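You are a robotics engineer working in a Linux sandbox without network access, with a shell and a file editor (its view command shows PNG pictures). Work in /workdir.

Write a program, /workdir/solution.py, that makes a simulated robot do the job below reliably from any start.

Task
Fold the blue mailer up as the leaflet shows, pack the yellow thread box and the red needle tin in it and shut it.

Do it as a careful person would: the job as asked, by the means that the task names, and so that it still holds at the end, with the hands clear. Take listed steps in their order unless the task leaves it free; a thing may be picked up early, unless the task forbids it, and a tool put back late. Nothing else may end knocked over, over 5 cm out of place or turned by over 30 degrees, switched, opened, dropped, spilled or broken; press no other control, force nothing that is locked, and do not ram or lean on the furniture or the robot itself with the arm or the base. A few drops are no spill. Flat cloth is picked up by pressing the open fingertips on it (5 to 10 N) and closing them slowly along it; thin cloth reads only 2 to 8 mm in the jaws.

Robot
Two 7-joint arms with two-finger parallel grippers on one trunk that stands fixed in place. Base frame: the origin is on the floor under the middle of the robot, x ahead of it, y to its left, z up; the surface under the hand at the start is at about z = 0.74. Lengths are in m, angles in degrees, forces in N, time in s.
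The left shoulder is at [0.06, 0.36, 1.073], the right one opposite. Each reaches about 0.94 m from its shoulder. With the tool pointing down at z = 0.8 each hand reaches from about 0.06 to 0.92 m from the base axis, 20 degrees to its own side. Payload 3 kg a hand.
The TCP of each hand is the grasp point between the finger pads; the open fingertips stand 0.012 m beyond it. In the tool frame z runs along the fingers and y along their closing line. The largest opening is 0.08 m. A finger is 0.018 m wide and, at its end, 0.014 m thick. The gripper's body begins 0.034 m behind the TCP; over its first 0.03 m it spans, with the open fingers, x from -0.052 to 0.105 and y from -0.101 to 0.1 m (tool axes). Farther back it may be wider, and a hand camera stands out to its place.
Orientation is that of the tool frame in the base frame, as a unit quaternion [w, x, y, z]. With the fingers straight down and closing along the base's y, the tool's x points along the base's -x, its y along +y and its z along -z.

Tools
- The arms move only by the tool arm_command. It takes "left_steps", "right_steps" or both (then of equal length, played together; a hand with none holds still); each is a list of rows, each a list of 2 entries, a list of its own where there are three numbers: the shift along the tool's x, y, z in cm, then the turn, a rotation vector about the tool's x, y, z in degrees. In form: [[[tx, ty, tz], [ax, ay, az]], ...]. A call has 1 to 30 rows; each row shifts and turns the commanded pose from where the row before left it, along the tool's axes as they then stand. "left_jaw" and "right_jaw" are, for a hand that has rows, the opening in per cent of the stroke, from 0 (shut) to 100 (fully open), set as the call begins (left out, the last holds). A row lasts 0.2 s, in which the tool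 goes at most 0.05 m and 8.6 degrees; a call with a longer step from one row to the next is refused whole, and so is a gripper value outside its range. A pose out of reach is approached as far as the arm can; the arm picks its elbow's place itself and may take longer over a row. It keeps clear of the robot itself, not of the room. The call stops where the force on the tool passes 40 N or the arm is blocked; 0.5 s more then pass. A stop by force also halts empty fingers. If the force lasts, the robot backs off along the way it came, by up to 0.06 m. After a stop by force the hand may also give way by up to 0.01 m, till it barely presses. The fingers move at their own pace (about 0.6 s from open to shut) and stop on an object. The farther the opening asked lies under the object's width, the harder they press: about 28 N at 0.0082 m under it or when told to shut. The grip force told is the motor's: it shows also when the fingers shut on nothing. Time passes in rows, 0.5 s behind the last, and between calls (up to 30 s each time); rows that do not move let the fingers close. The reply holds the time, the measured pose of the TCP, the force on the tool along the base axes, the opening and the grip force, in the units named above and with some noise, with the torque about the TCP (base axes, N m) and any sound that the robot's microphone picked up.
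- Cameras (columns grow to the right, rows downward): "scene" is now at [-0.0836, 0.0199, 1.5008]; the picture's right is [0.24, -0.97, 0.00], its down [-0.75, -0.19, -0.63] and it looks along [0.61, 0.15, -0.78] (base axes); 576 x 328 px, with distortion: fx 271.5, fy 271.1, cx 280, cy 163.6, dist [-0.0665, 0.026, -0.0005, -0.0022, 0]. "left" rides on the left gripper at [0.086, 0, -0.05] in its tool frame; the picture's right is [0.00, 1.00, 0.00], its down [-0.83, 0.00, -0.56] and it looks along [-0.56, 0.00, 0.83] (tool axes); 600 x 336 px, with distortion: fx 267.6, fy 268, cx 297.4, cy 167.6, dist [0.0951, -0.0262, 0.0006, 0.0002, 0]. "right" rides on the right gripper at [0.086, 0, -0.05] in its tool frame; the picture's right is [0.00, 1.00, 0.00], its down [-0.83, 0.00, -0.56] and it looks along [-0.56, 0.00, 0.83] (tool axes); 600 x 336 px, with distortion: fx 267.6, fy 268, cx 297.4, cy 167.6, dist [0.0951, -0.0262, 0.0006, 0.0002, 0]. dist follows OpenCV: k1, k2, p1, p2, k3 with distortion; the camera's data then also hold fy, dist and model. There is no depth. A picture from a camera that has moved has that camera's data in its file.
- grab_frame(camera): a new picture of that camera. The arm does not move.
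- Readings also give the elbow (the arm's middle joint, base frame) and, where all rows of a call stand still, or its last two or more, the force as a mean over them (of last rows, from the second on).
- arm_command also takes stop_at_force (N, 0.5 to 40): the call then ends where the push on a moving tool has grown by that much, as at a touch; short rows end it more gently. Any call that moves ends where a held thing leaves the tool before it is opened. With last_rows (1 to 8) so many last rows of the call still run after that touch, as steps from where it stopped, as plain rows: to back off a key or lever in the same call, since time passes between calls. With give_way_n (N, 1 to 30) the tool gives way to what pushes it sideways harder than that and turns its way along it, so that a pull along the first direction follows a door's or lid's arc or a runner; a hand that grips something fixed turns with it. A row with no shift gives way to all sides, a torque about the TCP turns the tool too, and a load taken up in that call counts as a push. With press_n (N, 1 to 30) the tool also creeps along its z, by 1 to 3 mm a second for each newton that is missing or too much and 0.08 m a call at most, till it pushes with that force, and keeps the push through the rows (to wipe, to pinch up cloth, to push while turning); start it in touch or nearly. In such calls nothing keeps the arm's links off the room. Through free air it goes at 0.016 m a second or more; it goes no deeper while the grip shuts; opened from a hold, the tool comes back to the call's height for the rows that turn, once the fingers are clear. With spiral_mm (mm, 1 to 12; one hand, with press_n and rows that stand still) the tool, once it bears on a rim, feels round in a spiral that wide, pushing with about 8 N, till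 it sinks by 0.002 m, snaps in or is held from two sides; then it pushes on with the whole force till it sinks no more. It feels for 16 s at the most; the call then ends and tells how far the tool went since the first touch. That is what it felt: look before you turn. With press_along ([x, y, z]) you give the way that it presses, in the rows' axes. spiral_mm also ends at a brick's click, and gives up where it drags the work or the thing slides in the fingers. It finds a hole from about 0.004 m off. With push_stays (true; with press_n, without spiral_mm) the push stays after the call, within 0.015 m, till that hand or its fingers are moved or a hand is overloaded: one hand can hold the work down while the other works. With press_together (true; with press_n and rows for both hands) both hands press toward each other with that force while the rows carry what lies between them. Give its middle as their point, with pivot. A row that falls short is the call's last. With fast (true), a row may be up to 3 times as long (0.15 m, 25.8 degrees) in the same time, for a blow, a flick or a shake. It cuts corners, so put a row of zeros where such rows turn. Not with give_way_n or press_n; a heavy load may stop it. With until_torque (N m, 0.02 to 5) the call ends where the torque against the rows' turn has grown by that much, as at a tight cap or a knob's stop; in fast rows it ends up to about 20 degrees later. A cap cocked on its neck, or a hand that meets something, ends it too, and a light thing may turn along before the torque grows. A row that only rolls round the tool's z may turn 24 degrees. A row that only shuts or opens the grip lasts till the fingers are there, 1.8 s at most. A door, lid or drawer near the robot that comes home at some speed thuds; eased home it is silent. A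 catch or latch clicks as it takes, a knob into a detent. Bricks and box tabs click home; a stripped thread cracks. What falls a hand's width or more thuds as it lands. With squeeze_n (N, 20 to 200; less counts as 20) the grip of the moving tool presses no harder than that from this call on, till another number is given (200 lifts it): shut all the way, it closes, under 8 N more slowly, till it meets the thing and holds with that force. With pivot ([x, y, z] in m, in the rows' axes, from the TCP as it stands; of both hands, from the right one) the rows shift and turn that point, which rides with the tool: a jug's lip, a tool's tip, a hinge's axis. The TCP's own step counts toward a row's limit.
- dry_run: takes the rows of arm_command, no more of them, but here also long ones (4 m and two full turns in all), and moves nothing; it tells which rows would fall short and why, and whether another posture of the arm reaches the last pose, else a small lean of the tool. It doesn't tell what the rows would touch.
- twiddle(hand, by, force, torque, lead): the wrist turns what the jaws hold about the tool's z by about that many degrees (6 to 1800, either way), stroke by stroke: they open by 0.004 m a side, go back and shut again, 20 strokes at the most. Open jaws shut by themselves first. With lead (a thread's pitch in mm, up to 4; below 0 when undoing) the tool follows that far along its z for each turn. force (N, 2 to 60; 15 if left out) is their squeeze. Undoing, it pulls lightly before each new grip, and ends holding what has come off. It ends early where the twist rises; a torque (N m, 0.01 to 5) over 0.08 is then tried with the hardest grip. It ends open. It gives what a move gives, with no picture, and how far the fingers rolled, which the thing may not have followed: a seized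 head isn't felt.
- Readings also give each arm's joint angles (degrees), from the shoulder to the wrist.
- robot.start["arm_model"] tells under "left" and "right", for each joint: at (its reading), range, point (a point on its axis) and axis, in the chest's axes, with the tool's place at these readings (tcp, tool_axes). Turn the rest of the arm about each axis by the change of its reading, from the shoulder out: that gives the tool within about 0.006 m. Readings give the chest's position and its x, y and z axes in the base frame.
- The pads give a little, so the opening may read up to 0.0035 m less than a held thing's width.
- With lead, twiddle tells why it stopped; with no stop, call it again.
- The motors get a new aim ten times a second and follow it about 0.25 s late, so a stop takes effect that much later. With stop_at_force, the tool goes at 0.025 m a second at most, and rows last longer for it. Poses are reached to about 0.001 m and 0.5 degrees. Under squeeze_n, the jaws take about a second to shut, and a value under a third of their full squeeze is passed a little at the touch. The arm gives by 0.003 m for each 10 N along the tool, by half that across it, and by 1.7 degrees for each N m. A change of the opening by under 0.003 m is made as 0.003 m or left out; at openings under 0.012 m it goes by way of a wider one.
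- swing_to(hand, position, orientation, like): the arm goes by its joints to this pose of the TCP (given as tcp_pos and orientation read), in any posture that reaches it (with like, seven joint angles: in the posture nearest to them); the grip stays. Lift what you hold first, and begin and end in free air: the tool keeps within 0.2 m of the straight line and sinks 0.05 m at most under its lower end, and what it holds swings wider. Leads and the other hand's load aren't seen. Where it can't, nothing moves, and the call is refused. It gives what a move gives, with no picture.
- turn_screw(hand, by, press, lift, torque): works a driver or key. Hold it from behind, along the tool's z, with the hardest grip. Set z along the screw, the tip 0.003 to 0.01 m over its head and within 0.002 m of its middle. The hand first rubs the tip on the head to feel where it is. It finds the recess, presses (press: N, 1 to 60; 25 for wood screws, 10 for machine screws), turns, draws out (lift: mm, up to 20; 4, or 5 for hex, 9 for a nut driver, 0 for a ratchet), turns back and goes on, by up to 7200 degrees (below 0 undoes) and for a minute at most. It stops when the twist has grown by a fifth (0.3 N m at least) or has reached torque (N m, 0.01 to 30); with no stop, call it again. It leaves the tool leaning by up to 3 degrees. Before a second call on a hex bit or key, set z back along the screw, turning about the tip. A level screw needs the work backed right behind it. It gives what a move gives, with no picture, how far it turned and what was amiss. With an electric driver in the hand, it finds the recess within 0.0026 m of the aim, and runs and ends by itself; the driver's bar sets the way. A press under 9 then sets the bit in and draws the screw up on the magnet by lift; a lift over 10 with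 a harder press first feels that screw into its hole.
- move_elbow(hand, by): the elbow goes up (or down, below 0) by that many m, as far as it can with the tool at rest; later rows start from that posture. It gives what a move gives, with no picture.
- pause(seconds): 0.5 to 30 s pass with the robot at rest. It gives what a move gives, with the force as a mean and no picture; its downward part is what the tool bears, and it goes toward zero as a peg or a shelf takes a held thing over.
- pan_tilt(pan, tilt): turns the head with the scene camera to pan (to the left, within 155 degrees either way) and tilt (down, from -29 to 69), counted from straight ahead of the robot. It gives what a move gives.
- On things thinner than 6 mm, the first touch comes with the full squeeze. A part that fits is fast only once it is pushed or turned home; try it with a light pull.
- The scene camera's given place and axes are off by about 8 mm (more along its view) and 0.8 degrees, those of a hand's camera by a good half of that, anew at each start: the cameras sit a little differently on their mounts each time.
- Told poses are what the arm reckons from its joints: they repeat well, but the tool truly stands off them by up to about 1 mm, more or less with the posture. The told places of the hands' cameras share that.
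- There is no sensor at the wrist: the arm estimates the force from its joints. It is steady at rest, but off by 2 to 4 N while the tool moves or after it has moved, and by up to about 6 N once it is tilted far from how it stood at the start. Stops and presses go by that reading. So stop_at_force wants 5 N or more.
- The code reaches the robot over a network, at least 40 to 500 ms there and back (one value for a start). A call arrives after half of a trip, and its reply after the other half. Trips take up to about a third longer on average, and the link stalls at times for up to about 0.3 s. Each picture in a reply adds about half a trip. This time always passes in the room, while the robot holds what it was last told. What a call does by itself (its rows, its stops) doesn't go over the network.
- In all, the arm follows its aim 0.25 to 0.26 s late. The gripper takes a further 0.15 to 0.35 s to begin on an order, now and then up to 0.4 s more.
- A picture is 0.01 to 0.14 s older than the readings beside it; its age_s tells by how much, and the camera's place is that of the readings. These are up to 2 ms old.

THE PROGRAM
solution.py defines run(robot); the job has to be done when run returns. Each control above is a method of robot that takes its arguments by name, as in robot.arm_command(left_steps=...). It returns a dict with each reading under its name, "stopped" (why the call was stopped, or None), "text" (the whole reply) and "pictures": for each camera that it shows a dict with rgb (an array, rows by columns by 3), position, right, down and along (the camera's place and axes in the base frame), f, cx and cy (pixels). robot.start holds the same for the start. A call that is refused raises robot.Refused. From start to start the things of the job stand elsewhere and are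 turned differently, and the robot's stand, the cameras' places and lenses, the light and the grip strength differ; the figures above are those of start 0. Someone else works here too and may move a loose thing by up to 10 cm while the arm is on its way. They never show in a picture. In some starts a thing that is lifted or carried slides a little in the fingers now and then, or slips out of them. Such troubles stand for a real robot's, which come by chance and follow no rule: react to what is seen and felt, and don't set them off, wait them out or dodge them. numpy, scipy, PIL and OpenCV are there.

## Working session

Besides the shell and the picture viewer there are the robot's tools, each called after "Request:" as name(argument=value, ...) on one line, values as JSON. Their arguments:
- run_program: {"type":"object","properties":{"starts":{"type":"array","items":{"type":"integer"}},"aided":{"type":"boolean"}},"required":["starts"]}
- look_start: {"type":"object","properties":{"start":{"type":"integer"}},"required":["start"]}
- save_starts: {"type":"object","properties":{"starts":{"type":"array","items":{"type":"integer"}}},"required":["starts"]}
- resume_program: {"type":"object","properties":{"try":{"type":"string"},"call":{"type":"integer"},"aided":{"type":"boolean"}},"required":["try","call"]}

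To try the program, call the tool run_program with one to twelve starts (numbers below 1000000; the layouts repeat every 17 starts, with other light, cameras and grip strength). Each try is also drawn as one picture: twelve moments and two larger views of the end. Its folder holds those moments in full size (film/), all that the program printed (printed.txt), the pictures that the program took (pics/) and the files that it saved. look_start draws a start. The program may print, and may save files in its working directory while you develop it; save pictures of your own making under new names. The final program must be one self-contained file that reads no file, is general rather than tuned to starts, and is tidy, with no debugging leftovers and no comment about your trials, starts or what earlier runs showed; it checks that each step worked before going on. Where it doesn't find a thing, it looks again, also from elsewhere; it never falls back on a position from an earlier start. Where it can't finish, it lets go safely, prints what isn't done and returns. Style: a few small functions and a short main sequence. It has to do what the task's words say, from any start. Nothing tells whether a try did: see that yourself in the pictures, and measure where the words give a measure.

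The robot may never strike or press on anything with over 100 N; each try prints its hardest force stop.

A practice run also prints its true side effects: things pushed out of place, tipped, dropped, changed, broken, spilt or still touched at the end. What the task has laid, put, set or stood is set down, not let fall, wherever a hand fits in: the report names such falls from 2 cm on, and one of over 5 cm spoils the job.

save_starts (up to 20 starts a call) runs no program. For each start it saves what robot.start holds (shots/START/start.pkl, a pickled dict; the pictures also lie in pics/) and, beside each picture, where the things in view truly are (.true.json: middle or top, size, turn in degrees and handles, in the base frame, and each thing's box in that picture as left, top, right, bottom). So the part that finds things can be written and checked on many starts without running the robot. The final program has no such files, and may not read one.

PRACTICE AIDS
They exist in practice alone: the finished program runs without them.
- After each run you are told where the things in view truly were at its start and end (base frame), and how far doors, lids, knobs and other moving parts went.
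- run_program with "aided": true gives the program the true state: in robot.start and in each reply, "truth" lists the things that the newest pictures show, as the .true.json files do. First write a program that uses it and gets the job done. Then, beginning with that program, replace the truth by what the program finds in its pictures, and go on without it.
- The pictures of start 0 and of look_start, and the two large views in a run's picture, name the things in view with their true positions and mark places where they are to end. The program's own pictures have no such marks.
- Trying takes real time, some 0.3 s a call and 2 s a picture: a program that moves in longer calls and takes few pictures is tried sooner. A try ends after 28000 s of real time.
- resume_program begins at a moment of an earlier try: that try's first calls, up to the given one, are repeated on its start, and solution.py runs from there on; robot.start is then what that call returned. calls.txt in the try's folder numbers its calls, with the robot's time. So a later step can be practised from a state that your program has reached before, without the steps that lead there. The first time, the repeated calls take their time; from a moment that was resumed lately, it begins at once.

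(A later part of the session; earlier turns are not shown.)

```bash
cd /workdir; cat $(ls -d runs/* | tail -1)/log.txt
```

```text
  1 TRUE look [ 588. -161.    1.] dyaw -6 tilt 0 F=117
== F
  2   30s L -44.2,48.8,6.4 f-5,3,20 g79.6 R 21.2,-46.2,42.2 f10,1,3 g0.0 
  4 TRUE  [-3.7 -3.3  1. ] dyaw -2 tilt 0 F=142 fe-=-14 fe+=-14
  5   34s L -44.1,48.7,6.3 f-5,2,19 g79.6 R 103.5,-45.1,77.4 f-0,1,-1 g0.0 
  6 TRUE  [-3.7 -3.3  1. ] dyaw -2 tilt 0 F=78
  8 TRUE  [-3.7 -3.3  1. ] dyaw -2 tilt 0 F=78
  9   43s L -44.1,48.4,6.5 f-5,1,19 g79.6 R 38.8,-45.4,45.6 f6,2,-4 g0.0 
 10   44s L -44.2,48.0,6.3 f-6,3,21 g79.6 R 21.3,-45.4,41.7 f10,-1,1 g0.0 
 12 TRUE  [-5.6 -4.5  1. ] dyaw -3 tilt 0 F=141 fe-=-13 fe+=-13
 13   62s L -44.0,47.9,6.3 f-4,1,20 g79.6 R 103.7,-44.6,77.7 f0,1,-2 g0.0 
 14 TRUE  [-4.6 -4.4  1. ] dyaw -3 tilt 0 F=84
 16 TRUE  [-4.6 -4.4  1. ] dyaw -3 tilt 0 F=84
 17   71s L -43.8,47.9,6.3 f-4,0,19 g79.6 R 38.5,-45.2,47.2 f3,1,0 g0.0 
 18   74s L -44.4,47.3,6.2 f-5,0,20 g79.5 R 14.3,-45.4,36.2 f12,1,6 g0.0 
 20 TRUE  [-7.5 -5.7  1. ] dyaw -5 tilt 0 F=147 fe-=-28 fe+=-28
 21   78s L -44.2,47.3,6.2 f-4,0,20 g79.5 R 104.0,-45.0,78.1 f0,2,-2 g0.0 
 22 TRUE  [-7.5 -5.7  1. ] dyaw -4 tilt 0 F=86 fe-=-11 fe+=-11
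 24 TRUE  [-7.5 -5.7  1. ] dyaw -4 tilt 0 F=86 fe-=-11 fe+=-11
 25   86s L -44.0,47.3,6.2 f-4,-0,20 g79.5 R 38.6,-45.0,47.4 f3,1,1 g0.0 
 26   89s L -44.3,47.2,6.2 f-5,0,20 g79.5 R 13.9,-44.6,35.5 f13,0,5 g0.0 
 28 TRUE  [-8.5 -5.8  1. ] dyaw -5 tilt 0 F=147 fe-=-28 fe+=-28
 29  112s L -44.2,47.2,6.2 f-5,-0,20 g79.5 R 104.1,-44.2,77.5 f1,0,-2 g0.0 
 30 TRUE  [-8.5 -5.8  1. ] dyaw -5 tilt 0 F=88 fe-=-13 fe+=-13
 32 TRUE  [-8.5 -5.8  1. ] dyaw -5 tilt 0 F=88 fe-=-13 fe+=-13
 33  120s L -44.0,47.2,6.2 f-3,-1,19 g79.5 R 39.0,-44.0,47.4 f4,1,-2 g0.0 
```

```bash
cd /workdir; ls; wc -l *.py
```

```text
check.py
core.py
dev.py
devlog.py
exp.py
exp_back.py
exp_side.py
fake.py
joints.txt
lib0.py
lib1.py
log.txt
main_explore.py
model.py
pics
runs
scan1.py
sheet.py
shots
solution.py
stages.py
stages_old.py
stages_v2.py
start0
tools_show.py
trace.py
    8 check.py
  177 core.py
   38 dev.py
   39 devlog.py
   14 exp.py
   17 exp_back.py
   22 exp_side.py
   59 fake.py
   29 lib0.py
   76 lib1.py
   19 main_explore.py
   66 model.py
   29 scan1.py
   12 sheet.py
  457 solution.py
  227 stages.py
  228 stages_old.py
  244 stages_v2.py
    8 tools_show.py
   10 trace.py
 1779 total
```

```bash
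cd /workdir; cat core.py devlog.py stages.py
```

```text
import numpy as np
import cv2
from scipy.spatial.transform import Rotation

HANDS = ("left", "right")
TABLE = 740.0                      # lengths are in mm and angles in degrees throughout
FINGERTIP = 12.0                   # how far the fingertips stand beyond the TCP
CAMERA_FROM = {"left": -85.0, "right": 60.0}   # the wrist turns the camera from this azimuth on


def turn(axis, degrees):
    return Rotation.from_rotvec(np.radians(degrees) * np.array(axis, float)).as_matrix()


def spin(degrees):
    return turn((0, 0, 1), degrees)


def cos(degrees):
    return np.cos(np.radians(degrees))


def sin(degrees):
    return np.sin(np.radians(degrees))


def tool(camera, lean=0.0, toward=0.0):
    """Fingers down, the camera at one azimuth, the wrist leaning toward another."""
    return turn((-sin(toward), cos(toward), 0), lean) @ spin(camera) @ np.diag([1.0, -1.0, -1.0])


def lean_and_roll(hand, axes):
    """Splits an orientation into a lean vector and a camera azimuth within the wrist's range."""
    axis = np.cross((0, 0, -1), axes[:, 2])
    lean = axis * np.degrees(np.arctan2(np.linalg.norm(axis), -axes[2, 2])) / max(np.linalg.norm(axis), 1e-9)
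    x = turn(lean, -1) @ axes[:, 0]
    roll = (np.degrees(np.arctan2(x[1], x[0])) - CAMERA_FROM[hand]) % 360 + CAMERA_FROM[hand]
    return np.array([lean[0], lean[1], roll])


class Frame:
    """A place on the table with a heading."""

    def __init__(self, x=0.0, y=0.0, yaw=0.0):
        self.x, self.y, self.yaw = x, y, yaw
        self.origin, self.axes = np.array([x, y, TABLE]), spin(yaw)

    def world(self, points):
        return np.asarray(points, float) @ self.axes.T + self.origin

    def local(self, points):
        return (np.asarray(points, float) - self.origin) @ self.axes

    def pose(self, tip, axes):
        return self.world(tip), self.axes @ axes


class Arms:
    """Moves the fingertips through poses (point, axes) given in the base frame."""

    def __init__(self, robot):
        self.robot, self.state, self.heard = robot, robot.start, ""
        self.aim = {hand: self.measured(hand) for hand in HANDS}

    def measured(self, hand):
        w, x, y, z = self.state[hand + "_orientation"]
        axes = Rotation.from_quat([x, y, z, w]).as_matrix()
        return 1000 * np.array(self.state[hand + "_tcp_pos"]) + FINGERTIP * axes[:, 2], axes

    def sync(self, *hands):
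        self.aim.update({hand: self.measured(hand) for hand in hands})

    def force(self, hand):
        return np.array(self.state[hand + "_wrist_force"])

    def gap(self, hand):
        return 1000 * self.state[hand + "_finger_gap"]

    def waypoints(self, ways, step):
        """Cuts the hands' ways into rows of equal number."""
        now = {h: np.r_[self.aim[h][0], lean_and_roll(h, self.aim[h][1])] for h in ways}
        rows = {h: [] for h in ways}
        for i in range(max(map(len, ways.values()))):
            goal = {h: way[min(i, len(way) - 1)] for h, way in ways.items()}
            goal = {h: np.r_[tip, lean_and_roll(h, axes)] for h, (tip, axes) in goal.items()}
            change = [goal[h] - now[h] for h in ways]
            count = max(max(np.linalg.norm(d[:3]) / step, np.linalg.norm(d[3:]) / min(7.5, step)) for d in change)
            for h in ways:
                for q in np.linspace(now[h], goal[h], int(count) + 2)[1:]:
                    rows[h].append((q[:3], turn((q[3], q[4], 0), 1) @ tool(q[5])))
            now = goal
        return rows

    def move(self, step=45.0, jaws=None, loose=False, **ways):
        """Plays the ways of one or both hands; step is mm a row. False if the robot stopped."""
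        options = {key: ways.pop(key) for key in list(ways) if key not in HANDS}
        options.update({hand + "_jaw": gap / 0.8 for hand, gap in (jaws or {}).items()})
        rows = self.waypoints(ways, step)
        for first in range(0, len(next(iter(rows.values()))), 30):
            steps = {hand + "_steps": [self.row(hand, pose) for pose in poses[first:first + 30]]
                     for hand, poses in rows.items()}
            self.state = self.robot.arm_command(**steps, **options)
            self.heard += self.state["text"]
            off = max(np.linalg.norm(self.measured(hand)[0] - self.aim[hand][0]) for hand in rows)
            if self.state["stopped"] or off > 10 and not loose and "press_n" not in options:
                if not self.state["stopped"]: log('SHORT', off)
                self.sync(*HANDS)
                return False
        return True

    def row(self, hand, pose):
        (tip, axes), (new_tip, new_axes) = self.aim[hand], pose
        self.aim[hand] = pose
        shift = new_tip - FINGERTIP * new_axes[:, 2] - tip + FINGERTIP * axes[:, 2]
        return [(shift @ axes / 10).tolist(), np.degrees(Rotation.from_matrix(axes.T @ new_axes).as_rotvec()).tolist()]

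    def go(self, hand, way, step=45.0, gap=None, **options):
        return self.move(step, None if gap is None else {hand: gap}, **{hand: way}, **options)

    def grip(self, hand, gap):
        self.go(hand, [self.aim[hand]] * 6, gap=gap)
        return self.gap(hand)

    def shifted(self, hand, by):
        return self.aim[hand][0] + by, self.aim[hand][1]

    def at_height(self, hand, height):
        tip, axes = self.aim[hand]
        return np.array([tip[0], tip[1], TABLE + height]), axes


# ---------------------------------------------------------------- the mailer's die-cut shape
# Mailer frame: u toward the front wall, v across, z up from the table.

def both_halves(half):
    return half + [(u, -v) for u, v in half[::-1]]


def panels():
    """name: (parent, a point on the crease, the way out from it, outline), parents first."""
    notch = [(123.5 - 10.5 * sin(a), 10.5 * cos(a)) for a in (0, 30, 60)]
    corner = [(-282 - 18 * sin(a), 64 + 18 * cos(a)) for a in (0, 30, 60, 90)]
    shape = {
        "base": (None, (0, 0), (1, 0), both_halves([(-61.5, 98), (61.5, 98)])),
        "front": ("base", (61.5, 0), (1, 0), both_halves([(61.5, 95), (123.5, 95)] + notch)),
        "back": ("base", (-61.5, 0), (-1, 0), both_halves([(-61.5, 95), (-124.6, 95)])),
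        "lid": ("back", (-124.6, 0), (-1, 0), both_halves([(-124.6, 87), (-244, 87)])),
        "tuck": ("lid", (-244, 0), (-1, 0), both_halves([(-244, 82)] + corner)),
    }
    ear = [(64, 95), (64.5, 148), (67, 151.5), (106, 151.5), (119, 127), (121.5, 95)]
    wing = [(-126, 87), (-126.5, 92), (-133, 106), (-142, 116), (-157, 127), (-178, 140), (-218.5, 140), (-237, 87)]
    sides = {
        "front ear": ("front", 95, ear),
        "back ear": ("back", 95, [(-u - 0.5, v) for u, v in ear]),
        "wing": ("lid", 87, wing),
        "outer": ("base", 98.2, [(-62.5, 98.2), (-62.5, 161.3), (62.5, 161.3), (62.5, 98.2)]),
        "top": ("outer", 161.3, [(-58.5, 161.3), (-58.5, 168), (58.5, 168), (58.5, 161.3)]),
        "inner": ("top", 168, [(-58.5, 168), (-57, 229), (57, 229), (58.5, 168)]),
    }
    for name, (parent, crease, outline) in sides.items():
        for side in (1, -1):
            shape[name, side] = ((parent, side) if parent in sides else parent, (0, side * crease), (0, side),
                                 [(u, side * v) for u, v in outline])
    return shape


PANELS = panels()


def placed_panels(angles):
    """name: (axes, offset) that take a panel from the flat blank to where these folds put it."""
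    placed = {None: (np.eye(3), np.zeros(3))}
    for name, (parent, point, out, _) in PANELS.items():
        crease, fold = np.array([*point, 1.5]), turn((out[1], -out[0], 0), angles.get(name, 0.0))
        axes, offset = placed[parent]
        placed[name] = axes @ fold, offset + axes @ (crease - fold @ crease)
    return placed

# ---- dev logging
np.set_printoptions(precision=1,suppress=True,linewidth=220)
LOG=open('log.txt','w'); JLOG=open('joints.txt','w')
def log(*a): print(*a,file=LOG,flush=True)
SHORT={'front wall':'F','back wall':'B','lid':'Lid','tuck flap':'Tuck','left front ear':'fe-','right front ear':'fe+','left back ear':'be-','right back ear':'be+','left outer wall':'O-','left wall top':'T-','left inner wall':'I-','right outer wall':'O+','right wall top':'T+','right inner wall':'I+','left lid wing':'W-','right lid wing':'W+'}
class Spy:
    def __init__(s,robot):
        s.r=robot; s.start=robot.start; s.Refused=robot.Refused; s.n=0; s.frame=Frame(); s.verbose=True; s.angles={}
        if 'left_tcp_pos' not in s.start: s.start=robot.pause(seconds=0.5); s.n+=1
    def __getattr__(s,name):
        def call(**k):
            r=getattr(s.r,name)(**k); s.n+=1
            if name=='arm_command' and s.verbose:
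                o=f'{s.n:3d} {r["time_s"]:4.0f}s'
                for h in HANDS:
                    if h+'_steps' in k or np.linalg.norm(r[h+'_wrist_force'])>6:
                        w,x,y,z=r[h+'_orientation']; A=Rotation.from_quat([x,y,z,w]).as_matrix()
                        tip=s.frame.local(1000*np.array(r[h+'_tcp_pos'])+12*A[:,2])
                        f=np.array(r[h+'_wrist_force'])@s.frame.axes
                        o+=f" {h[0].upper()} {tip[0]:.1f},{tip[1]:.1f},{tip[2]:.1f} f{f[0]:.0f},{f[1]:.0f},{f[2]:.0f} g{r[h+'_finger_gap']*1000:.1f}"
                        JLOG.write(f"{s.n} {h} "+' '.join(map(str,r[h+'_joint angles']))+'\n'); JLOG.flush()
                ex=[l for l in r['text'].split('\n') if l.split(':')[0] not in r and 'joints allow' not in l and l.strip()]
                ex+=[f'{a}={b}' for a,b in r.items() if 'sound' in a or 'hear' in a or 'micro' in a]
                log(o,*ex,('STOP '+r['stopped'].replace('the force on the tool ','').replace('(the readings are from after the stop)','').split('; the commanded')[0][11:]) if r['stopped'] else '')
            return r
        return call
    def true(s,*cams,tag=''):
        for c in cams or ('scene',):
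            r=s.grab_frame(camera=c)
            if 'pictures' in r: cv2.imwrite(f's{s.n:03d}_{c}.png',r['pictures'][c]['rgb'][...,::-1])
        T={t['name']:t for t in r.get('truth',[])}; s.things=T
        ang={SHORT[k[12:]]:t['now'] for k,t in T.items() if 'now' in t and k[12:] in SHORT}
        s.angles.update(ang); m=T.get('blue mailer'); f=None; pose=''
        if m:
            f=Frame(m['centre'][0]*1000,m['centre'][1]*1000,m['yaw']-90)
            pose=f"{s.frame.local(np.array(m['centre'])*1000)} dyaw {(f.yaw-s.frame.yaw+180)%360-180:.0f} tilt {m['tilt']}"
        log(f'{s.n:3d} TRUE {tag}',pose,' '.join(f'{k}={ang[k]:.0f}' for k in SHORT.values() if k in ang and abs(ang[k])>1.5))
        return f

THICK = 13.5                       # a fingertip along the closing line; it is 18 wide
HALF = 9.0


def stage(arms, name, box=None, angles=None, skip=()):
    r = arms.robot
    log('==', name)
    if box is not None:
        r.frame = box
    if type(r.r).__name__ == 'Fake':
        r.r.stage = name
        if angles is not None:
            r.r.set_box(box, angles, skip)
        else:
            r.r.box = None


def sweep(start, end, step=5.0):
    return np.linspace(start, end, int(abs(end - start) / step) + 2)


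def travel(arms, height, jaws=None, **goals):
    """Straight up to a height, across, and down to the goal."""
    ways = {}
    for hand, (tip, axes) in goals.items():
        top = max(height + TABLE, tip[2])
        ways[hand] = [arms.at_height(hand, max(height, arms.aim[hand][0][2] - TABLE)), (np.r_[tip[:2], top], axes), (tip, axes)]
    return arms.move(jaws=jaws, **ways)


def feel(arms, hand, pose, force=6, step=1.5):
    """Creeps toward a pose until something is touched; tells whether it was."""
    return not arms.go(hand, [pose], step=step, stop_at_force=force)


def hold_down(arms, box, u, v, axes):
    travel(arms, 150, {"left": 80}, left=box.pose((u, v, 13), axes))
    arms.go("left", [arms.aim["left"]] * 7, press_n=20, push_stays=True, press_along=(axes.T @ (0, 0, -1)).tolist())


def lift_off(arms, hand, by):
    arms.sync(hand)
    arms.go(hand, [arms.shifted(hand, by)], loose=True)
    arms.sync(hand)


class Crease:
    """Poses of the right fingertips in the plane across a crease: r outward from it, z up."""

    def __init__(self, box, point, outward, camera):
        self.box, self.point, self.outward, self.camera = box, np.array([*point, 0.0]), outward, camera
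        self.out = np.array([cos(outward), sin(outward), 0])

    def at(self, r, z, lean=0.0, lead=THICK, roll=0.0):
        """The pose that puts at (r, z) the fingertip corner lying lead inward of the hand's middle."""
        axes = turn(np.cross((0, 0, 1), self.out), lean) @ turn(self.out, 3) @ tool(self.camera + roll)
        return self.box.pose(self.point + (r + lead * cos(lean)) * self.out + (0, 0, z - lead * sin(lean)), axes)

    def kick_up(self, arms, reach):
        """Lifts a flat flap by friction on its edge, far enough that it stays off the table."""
        travel(arms, 110, {"right": 0}, right=self.at(reach + 8, 7))
        if feel(arms, "right", self.at(reach + 8, -3)):
            self.point[2] = arms.measured("right")[0][2] - TABLE
        if feel(arms, "right", self.at(reach - 7, -0.5), force=7):
            self.point += self.out * ((arms.measured("right")[0] - self.at(reach, 0)[0]) @ self.box.axes @ self.out)
        log('edge', self.point)
        arms.go("right", [self.at(reach - 5, -1)], step=2)
        way = [self.at((reach - 1) * cos(a) - 4.5, (reach - 1) * sin(a) - 1) for a in sweep(0, 48, 4)]
        arms.go("right", way, step=6)
        arms.robot.true()


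def on_face(r, angle):
    """A point on the outer face of a panel that stands at this angle."""
    return r * cos(angle) + 1.5 * sin(angle), 1.5 + r * sin(angle) - 1.5 * cos(angle)


GRIP_V = -55


def on_wall(box, swing=0.0, lean=0.0):
    """The right hand on the front wall while the base is swung up about the back crease."""
    tip = np.array([-61.5 + 123 * cos(swing) - 31 * sin(lean), GRIP_V, 1.5 + 123 * sin(swing) + 31 * cos(lean)])
    return box.pose(tip, tool(270, lean, 180))


def raise_front(arms, box):
    hold_down(arms, box, -45, 50, tool(135, 22, 135))
    crease = Crease(box, (61.5, -45), 0, 270)
    crease.kick_up(arms, 62)
    arms.go("right", [crease.at(72, 47), crease.at(72, 11, 15)], step=20)
    arms.robot.true()
    way = [crease.at(r, z, lean) for r, z, lean in ((58, 12, 15), (44, 28, 15), (22, 44, 8))]
    way += [crease.at(*on_face(50, a)) for a in sweep(90, 122)]
    arms.go("right", way, step=9)
    arms.robot.true()
    arms.go("right", [crease.at(10, 66), crease.at(30, 80)], step=20)
    arms.robot.true()
    tip, axes = on_wall(box)
    arms.go("right", [(tip + box.axes @ (12, 0, 50), axes)] * 3 + [(tip + box.axes @ (12, 0, 0), axes)], gap=80)
    arms.go("right", [(tip, axes)] * 6, gap=0)
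    lift_off(arms, 'left', (0, 0, 45))
    return arms.gap("right") > 1.2


def slide(arms, box, *goals):
    way = []
    for goal in goals:
        way += [on_wall(Frame(*p)) for p in np.linspace((box.x, box.y, box.yaw), (goal.x, goal.y, goal.yaw), 2 + int(abs(goal.yaw - box.yaw) / 7))]
        box = goal
    arms.go("right", way, step=20)


def raise_back(arms, box, away):
    hold_down(arms, box, -170, 60, tool(120, 20, 120))
    swung = lambda a, b: [on_wall(box, s, max(0, s - 100)) for s in sweep(a, b)]
    for a, b in ((0, 30), (30, 70), (70, 108)):
        arms.go("right", swung(a, b), step=12); arms.robot.true()
    lift_off(arms, 'left', (0, 0, 45))
    arms.go('left', [away])
    arms.robot.true()
    arms.go("right", swung(108, 130), step=8); arms.robot.true()
    arms.go("right", swung(130, 141), step=6); arms.robot.true()
    arms.robot.pause(seconds=15)
    arms.robot.true()
    for a, b in ((141, 90), (90, 60), (60, 30), (30, 0)):
        arms.go("right", swung(a, b), step=14); arms.robot.true()


def on_front(box, side, up=0.0, out=0.0):
    """The left hand on the front wall, at the end away from the side that is worked on."""
    return box.pose((61.5 + out, -side * (62 + 0.4 * up), 33 + up), tool(-side * 90, 22, -side * 90))


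def hold_front(arms, box, side, out=0.0):
    travel(arms, 150, {"left": 50}, left=on_front(box, side, 60, out))
    arms.go("left", [on_front(box, side, 0, out)], step=15)
    arms.go("left", [on_front(box, side)] * 6, gap=0)
    return arms.gap("left")


def fork(box, side, u, w, z, lean=58):
    """The right hand reaching in from beside the box; w counts outward from the walls' ends."""
    return box.pose((u, side * (95 + w), z), tool(-side * 90, lean, side * 90))


def fold_ear(arms, box, side, end, gap, wall):
    """Folds in the ear of the front (1) or back (-1) wall."""
    def at(a):
        r = np.interp(a, (0, 70, 110, 155), (42, 42, 34, 27))
        z = np.interp(a, (100, 140), (28, 19))
        hinge = 61.5 + (z + 6) / np.tan(np.radians(wall))
        finger = end * (hinge - r * sin(a) + 1.5 * cos(a) - np.interp(a, (75, 105), (-THICK / 2, THICK / 2)))
        return fork(box, side, finger + (gap + THICK) / 2, r * cos(a) + 1.5 * sin(a) + 4.8, z)
    (tip, axes), away = at(-22), box.axes @ (0, side * 40, 0)
    arms.go("right", [(tip + away, axes), (tip, axes)], gap=gap, step=30)
    arms.go("right", [at(a) for a in sweep(-22, 90, 8)], step=9)
    arms.robot.true()
    arms.go("right", [at(a) for a in sweep(90, 155, 8)] + [at(155)] * 15, step=9)
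    arms.robot.true()
    arms.go("right", [at(120), (at(100)[0] + 2 * away, axes)], step=20)
    arms.robot.true()


def fold_ears(arms, box, side, A):
    stage(arms, 'to ears', box, A)
    travel(arms, 150, {"right": 70}, right=fork(box, side, 125, 100, 50))
    stage(arms, 'fe', box, A, [('front ear', side)])
    fold_ear(arms, box, side, 1, 70, 90)
    A['front ear', side] = 85
    stage(arms, 'be', box, A, [('back ear', side)])
    fold_ear(arms, box, side, -1, 70, A['back'])
    A['back ear', side] = 85


def raise_side(arms, box, side, A):
    """The left hand tips the box so that the right can get under the side flap and push it upright."""
    stage(arms, 'under', box, A, [(n, side) for n in ('outer', 'top', 'inner')])
    arms.go("right", [fork(box, side, 35, 150, 40, 45), fork(box, side, 35, 150, 10, 45)], gap=0, step=30)
    tip, axes = on_front(box, side)
    arms.go("left", [(tip + box.axes @ (123 * cos(a) - 123, 0, 123 * sin(a)), axes) for a in sweep(0, 21)], step=10)
    arms.robot.true()
    arms.go("right", [fork(box, side, 35, 125, 10, 45)], step=10)
    arms.go("right", [fork(box, side, 35, 115, 25, 55)], step=10)
    arms.robot.true()
    arms.go("left", [(tip + box.axes @ (123 * cos(a) - 123, 0, 123 * sin(a)), axes) for a in sweep(21, 0)], step=10)
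    arms.robot.true()
    at = lambda a, r: fork(box, side, 35, on_face(r, a)[0] + 8, on_face(r, a)[1] - 7.6)
    arms.go("right", [at(a, np.interp(a, (17, 60), (110, 55))) for a in sweep(17, 60)], step=10)
    arms.robot.true()
    arms.go("right", [at(a, 55) for a in sweep(60, 90)] + [at(90, 55)] * 8, step=8)
    arms.robot.true()
    arms.go("right", [at(60, 55), fork(box, side, 35, 130, 40)], step=20)
    arms.robot.true()


def roll_side(arms, box, side, A):
    """Curls the side flap over the ears with one finger and pinches it home."""
    stage(arms, 'roll', box, A, [(n, side) for n in ('outer', 'top', 'inner')])
    gap, u = 66, 15
    at = lambda w, z: box.pose((u, side * (95 + w), z), tool(0))
    face = gap / 2 + THICK
    arms.go("right", [fork(box, side, u, 170, 110, 30), at(125 + face, 110), at(125 + face, 62)], gap=gap, step=30)
    for part in ([(85, 74), (50, 92), (15, 102)], [(-10, 104), (-35, 99)], [(-50, 88), (-58, 72)], [(-58, 58), (-54, 44)]):
        arms.go("right", [at(w + face, z) for w, z in part], step=8)
        arms.robot.true()
    arms.go("right", [at(-10, 34)], step=4, gap=46); arms.robot.true()
    arms.go("right", [at(-4, 24)], step=4, gap=26); arms.robot.true()
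    arms.go("right", [at(0, 23)] * 7, gap=0); arms.robot.true('right', 'scene')


def begin(robot):
    robot = Spy(robot)
    arms = Arms(robot)
    fake = type(robot.r).__name__ == 'Fake'

    def look(guess=None):
        if fake:
            m = robot.r.T['blue mailer']
            return guess or Frame(m['centre'][0] * 1000, m['centre'][1] * 1000, m['yaw'] - 90)
        return robot.true(tag='look') or guess
    box = look()
    L = 1000 * np.array(robot.r.L[0] if fake else robot.things.get('mailer leaflet', {'centre': [.328, .241, 0]})['centre'])
    return robot, arms, look, box, L
```

```bash
cd /workdir; for f in exp_back.py exp_side.py exp.py; do echo "#### $f"; cat $f; done; echo "#### 033"; sed -n '/^def run/,$p' runs/033_start8/solution.py
```

```text
#### exp_back.py


def run(robot):
    robot, arms, look, box, L = begin(robot)
    stage(arms, 'front', box)
    arms.go('right', [box.pose((100, -150, 220), tool(270))])
    if not raise_front(arms, box) and type(robot.r).__name__ != 'Fake': return
    robot.true()
    stage(arms, 'slide', box)
    away = ((L[0] + 250, L[1] - 130, 1050), tool(120))
    arms.go('left', [arms.shifted('left', box.axes @ (0, 130, 110)), away])
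    out = Frame(690, L[1] - 390, 0)
    slide(arms, box, out)
    box = out
    stage(arms, 'back', box)
    robot.true()
    raise_back(arms, box, away)
#### exp_side.py


def run(robot):
    robot, arms, look, box, L = begin(robot)
    fake = type(robot.r).__name__ == 'Fake'
    away = ((L[0] + 250, L[1] - 130, 1050), tool(120))
    if fake:
        box = Frame(690, L[1] - 390, 0)
        arms.move(left=[away], right=[on_wall(box)], jaws={'right': 3})
    A = dict(front=90, back=68)
    stage(arms, 'drag', box)
    D = Frame(L[0] + 200, L[1] - 390, 0)
    slide(arms, box, D)
    box = look(D)
    stage(arms, 'handover', box, A)
    log('gap', hold_front(arms, box, -1))
    arms.grip('right', 40)
    arms.go('right', [arms.at_height('right', 100), box.pose((90, -180, 150), tool(270))])
    box = look(box)
    fold_ears(arms, box, -1, A)
    raise_side(arms, box, -1, A)
    roll_side(arms, box, -1, A)
#### exp.py


def run(robot):
    robot, arms, look, box, L = begin(robot)
    box = Frame(589, -159, -5)
    stage(arms, 'F', box)
    crease = Crease(box, (61.2, -45), 0, 270)
    at = lambda a: crease.at(*on_face(50, a), lead=THICK - np.interp(a, (95, 115), (0, 2 * THICK)))
    for top, wait in ((128, 1), (128, 15), (142, 1), (142, 20)):
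        arms.go('right', [at(a) for a in sweep(117, top)], step=6, loose=True)
        robot.pause(seconds=wait); robot.true()
        arms.go('right', [at(110), crease.at(10, 70), crease.at(30, 80)], step=20); robot.true()
        robot.pause(seconds=5); robot.true()
        arms.go('right', [crease.at(30, 52), at(90), at(100), at(110)], step=12)
#### 033
def run(robot):
    robot, arms, look, box, L = begin(robot)
    fake = type(robot.r).__name__ == 'Fake'
    box = Frame(L[0] + 199, L[1] - 391, 0)
    if fake:
        arms.move(left=[on_front(box, -1)], right=[fork(box, -1, 35, 130, 40)], jaws={'left': 3})
    A = {'front': 90, 'back': 70, ('front ear', -1): 90, ('back ear', -1): 90, ('outer', -1): 90}
    stage(arms, 'curl', box, A, [(n, -1) for n in ('outer', 'top', 'inner')])
    gap, u = 66, 10
    at = lambda w, z, lean=20: box.pose((u, -(95 + w), z + 3), tool(0, lean, 0))
    face = gap / 2 + THICK
    arms.go("right", [fork(box, -1, u, 170, 110, 30), at(125 + face, 110), at(125 + face, 62)], gap=gap, step=30)
    arms.go("right", [at(w + face, z) for w, z in [(85, 74), (50, 92), (15, 102), (-10, 104), (-35, 99), (-50, 88), (-58, 73)]], step=8)
    robot.true()
    stage(arms, 'release', box, A, [(n, -1) for n in ('outer', 'top', 'inner')])
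    arms.grip('left', 40); robot.true()
    axes = tool(90, 15, 50)
    wing = lambda b, r=150, v=112: box.pose((-61.5 - r * cos(b) + 16, v, 1.5 + r * sin(b)), axes)
    arms.go('left', [on_front(box, -1, 50), box.pose((60, 150, 230), axes), wing(78, 215, 135), wing(72)], gap=70, step=30)
    robot.true()
    A['back'] = 90
    stage(arms, 'up', box)
    arms.go('left', [(wing(90)[0] + box.axes @ (19, 0, 0), axes)], step=8); robot.true()
    stage(arms, 'roll', box, A, [(n, -1) for n in ('outer', 'top', 'inner')])
    for w, z in [(-58, 62), (-56, 50), (-54, 42)]:
        arms.go("right", [at(w + face, z)], step=6); robot.true()
    arms.go("right", [at(-10, 34)], step=4, gap=46); arms.robot.true()
    arms.go("right", [at(-4, 29)], step=4, gap=26); arms.robot.true()
    for g in (18, 0):
        arms.go("right", [at(0, 29)] * 7, gap=g); arms.robot.true()
    robot.true('right')
    arms.grip('right', 50); robot.true('right', 'left')
```

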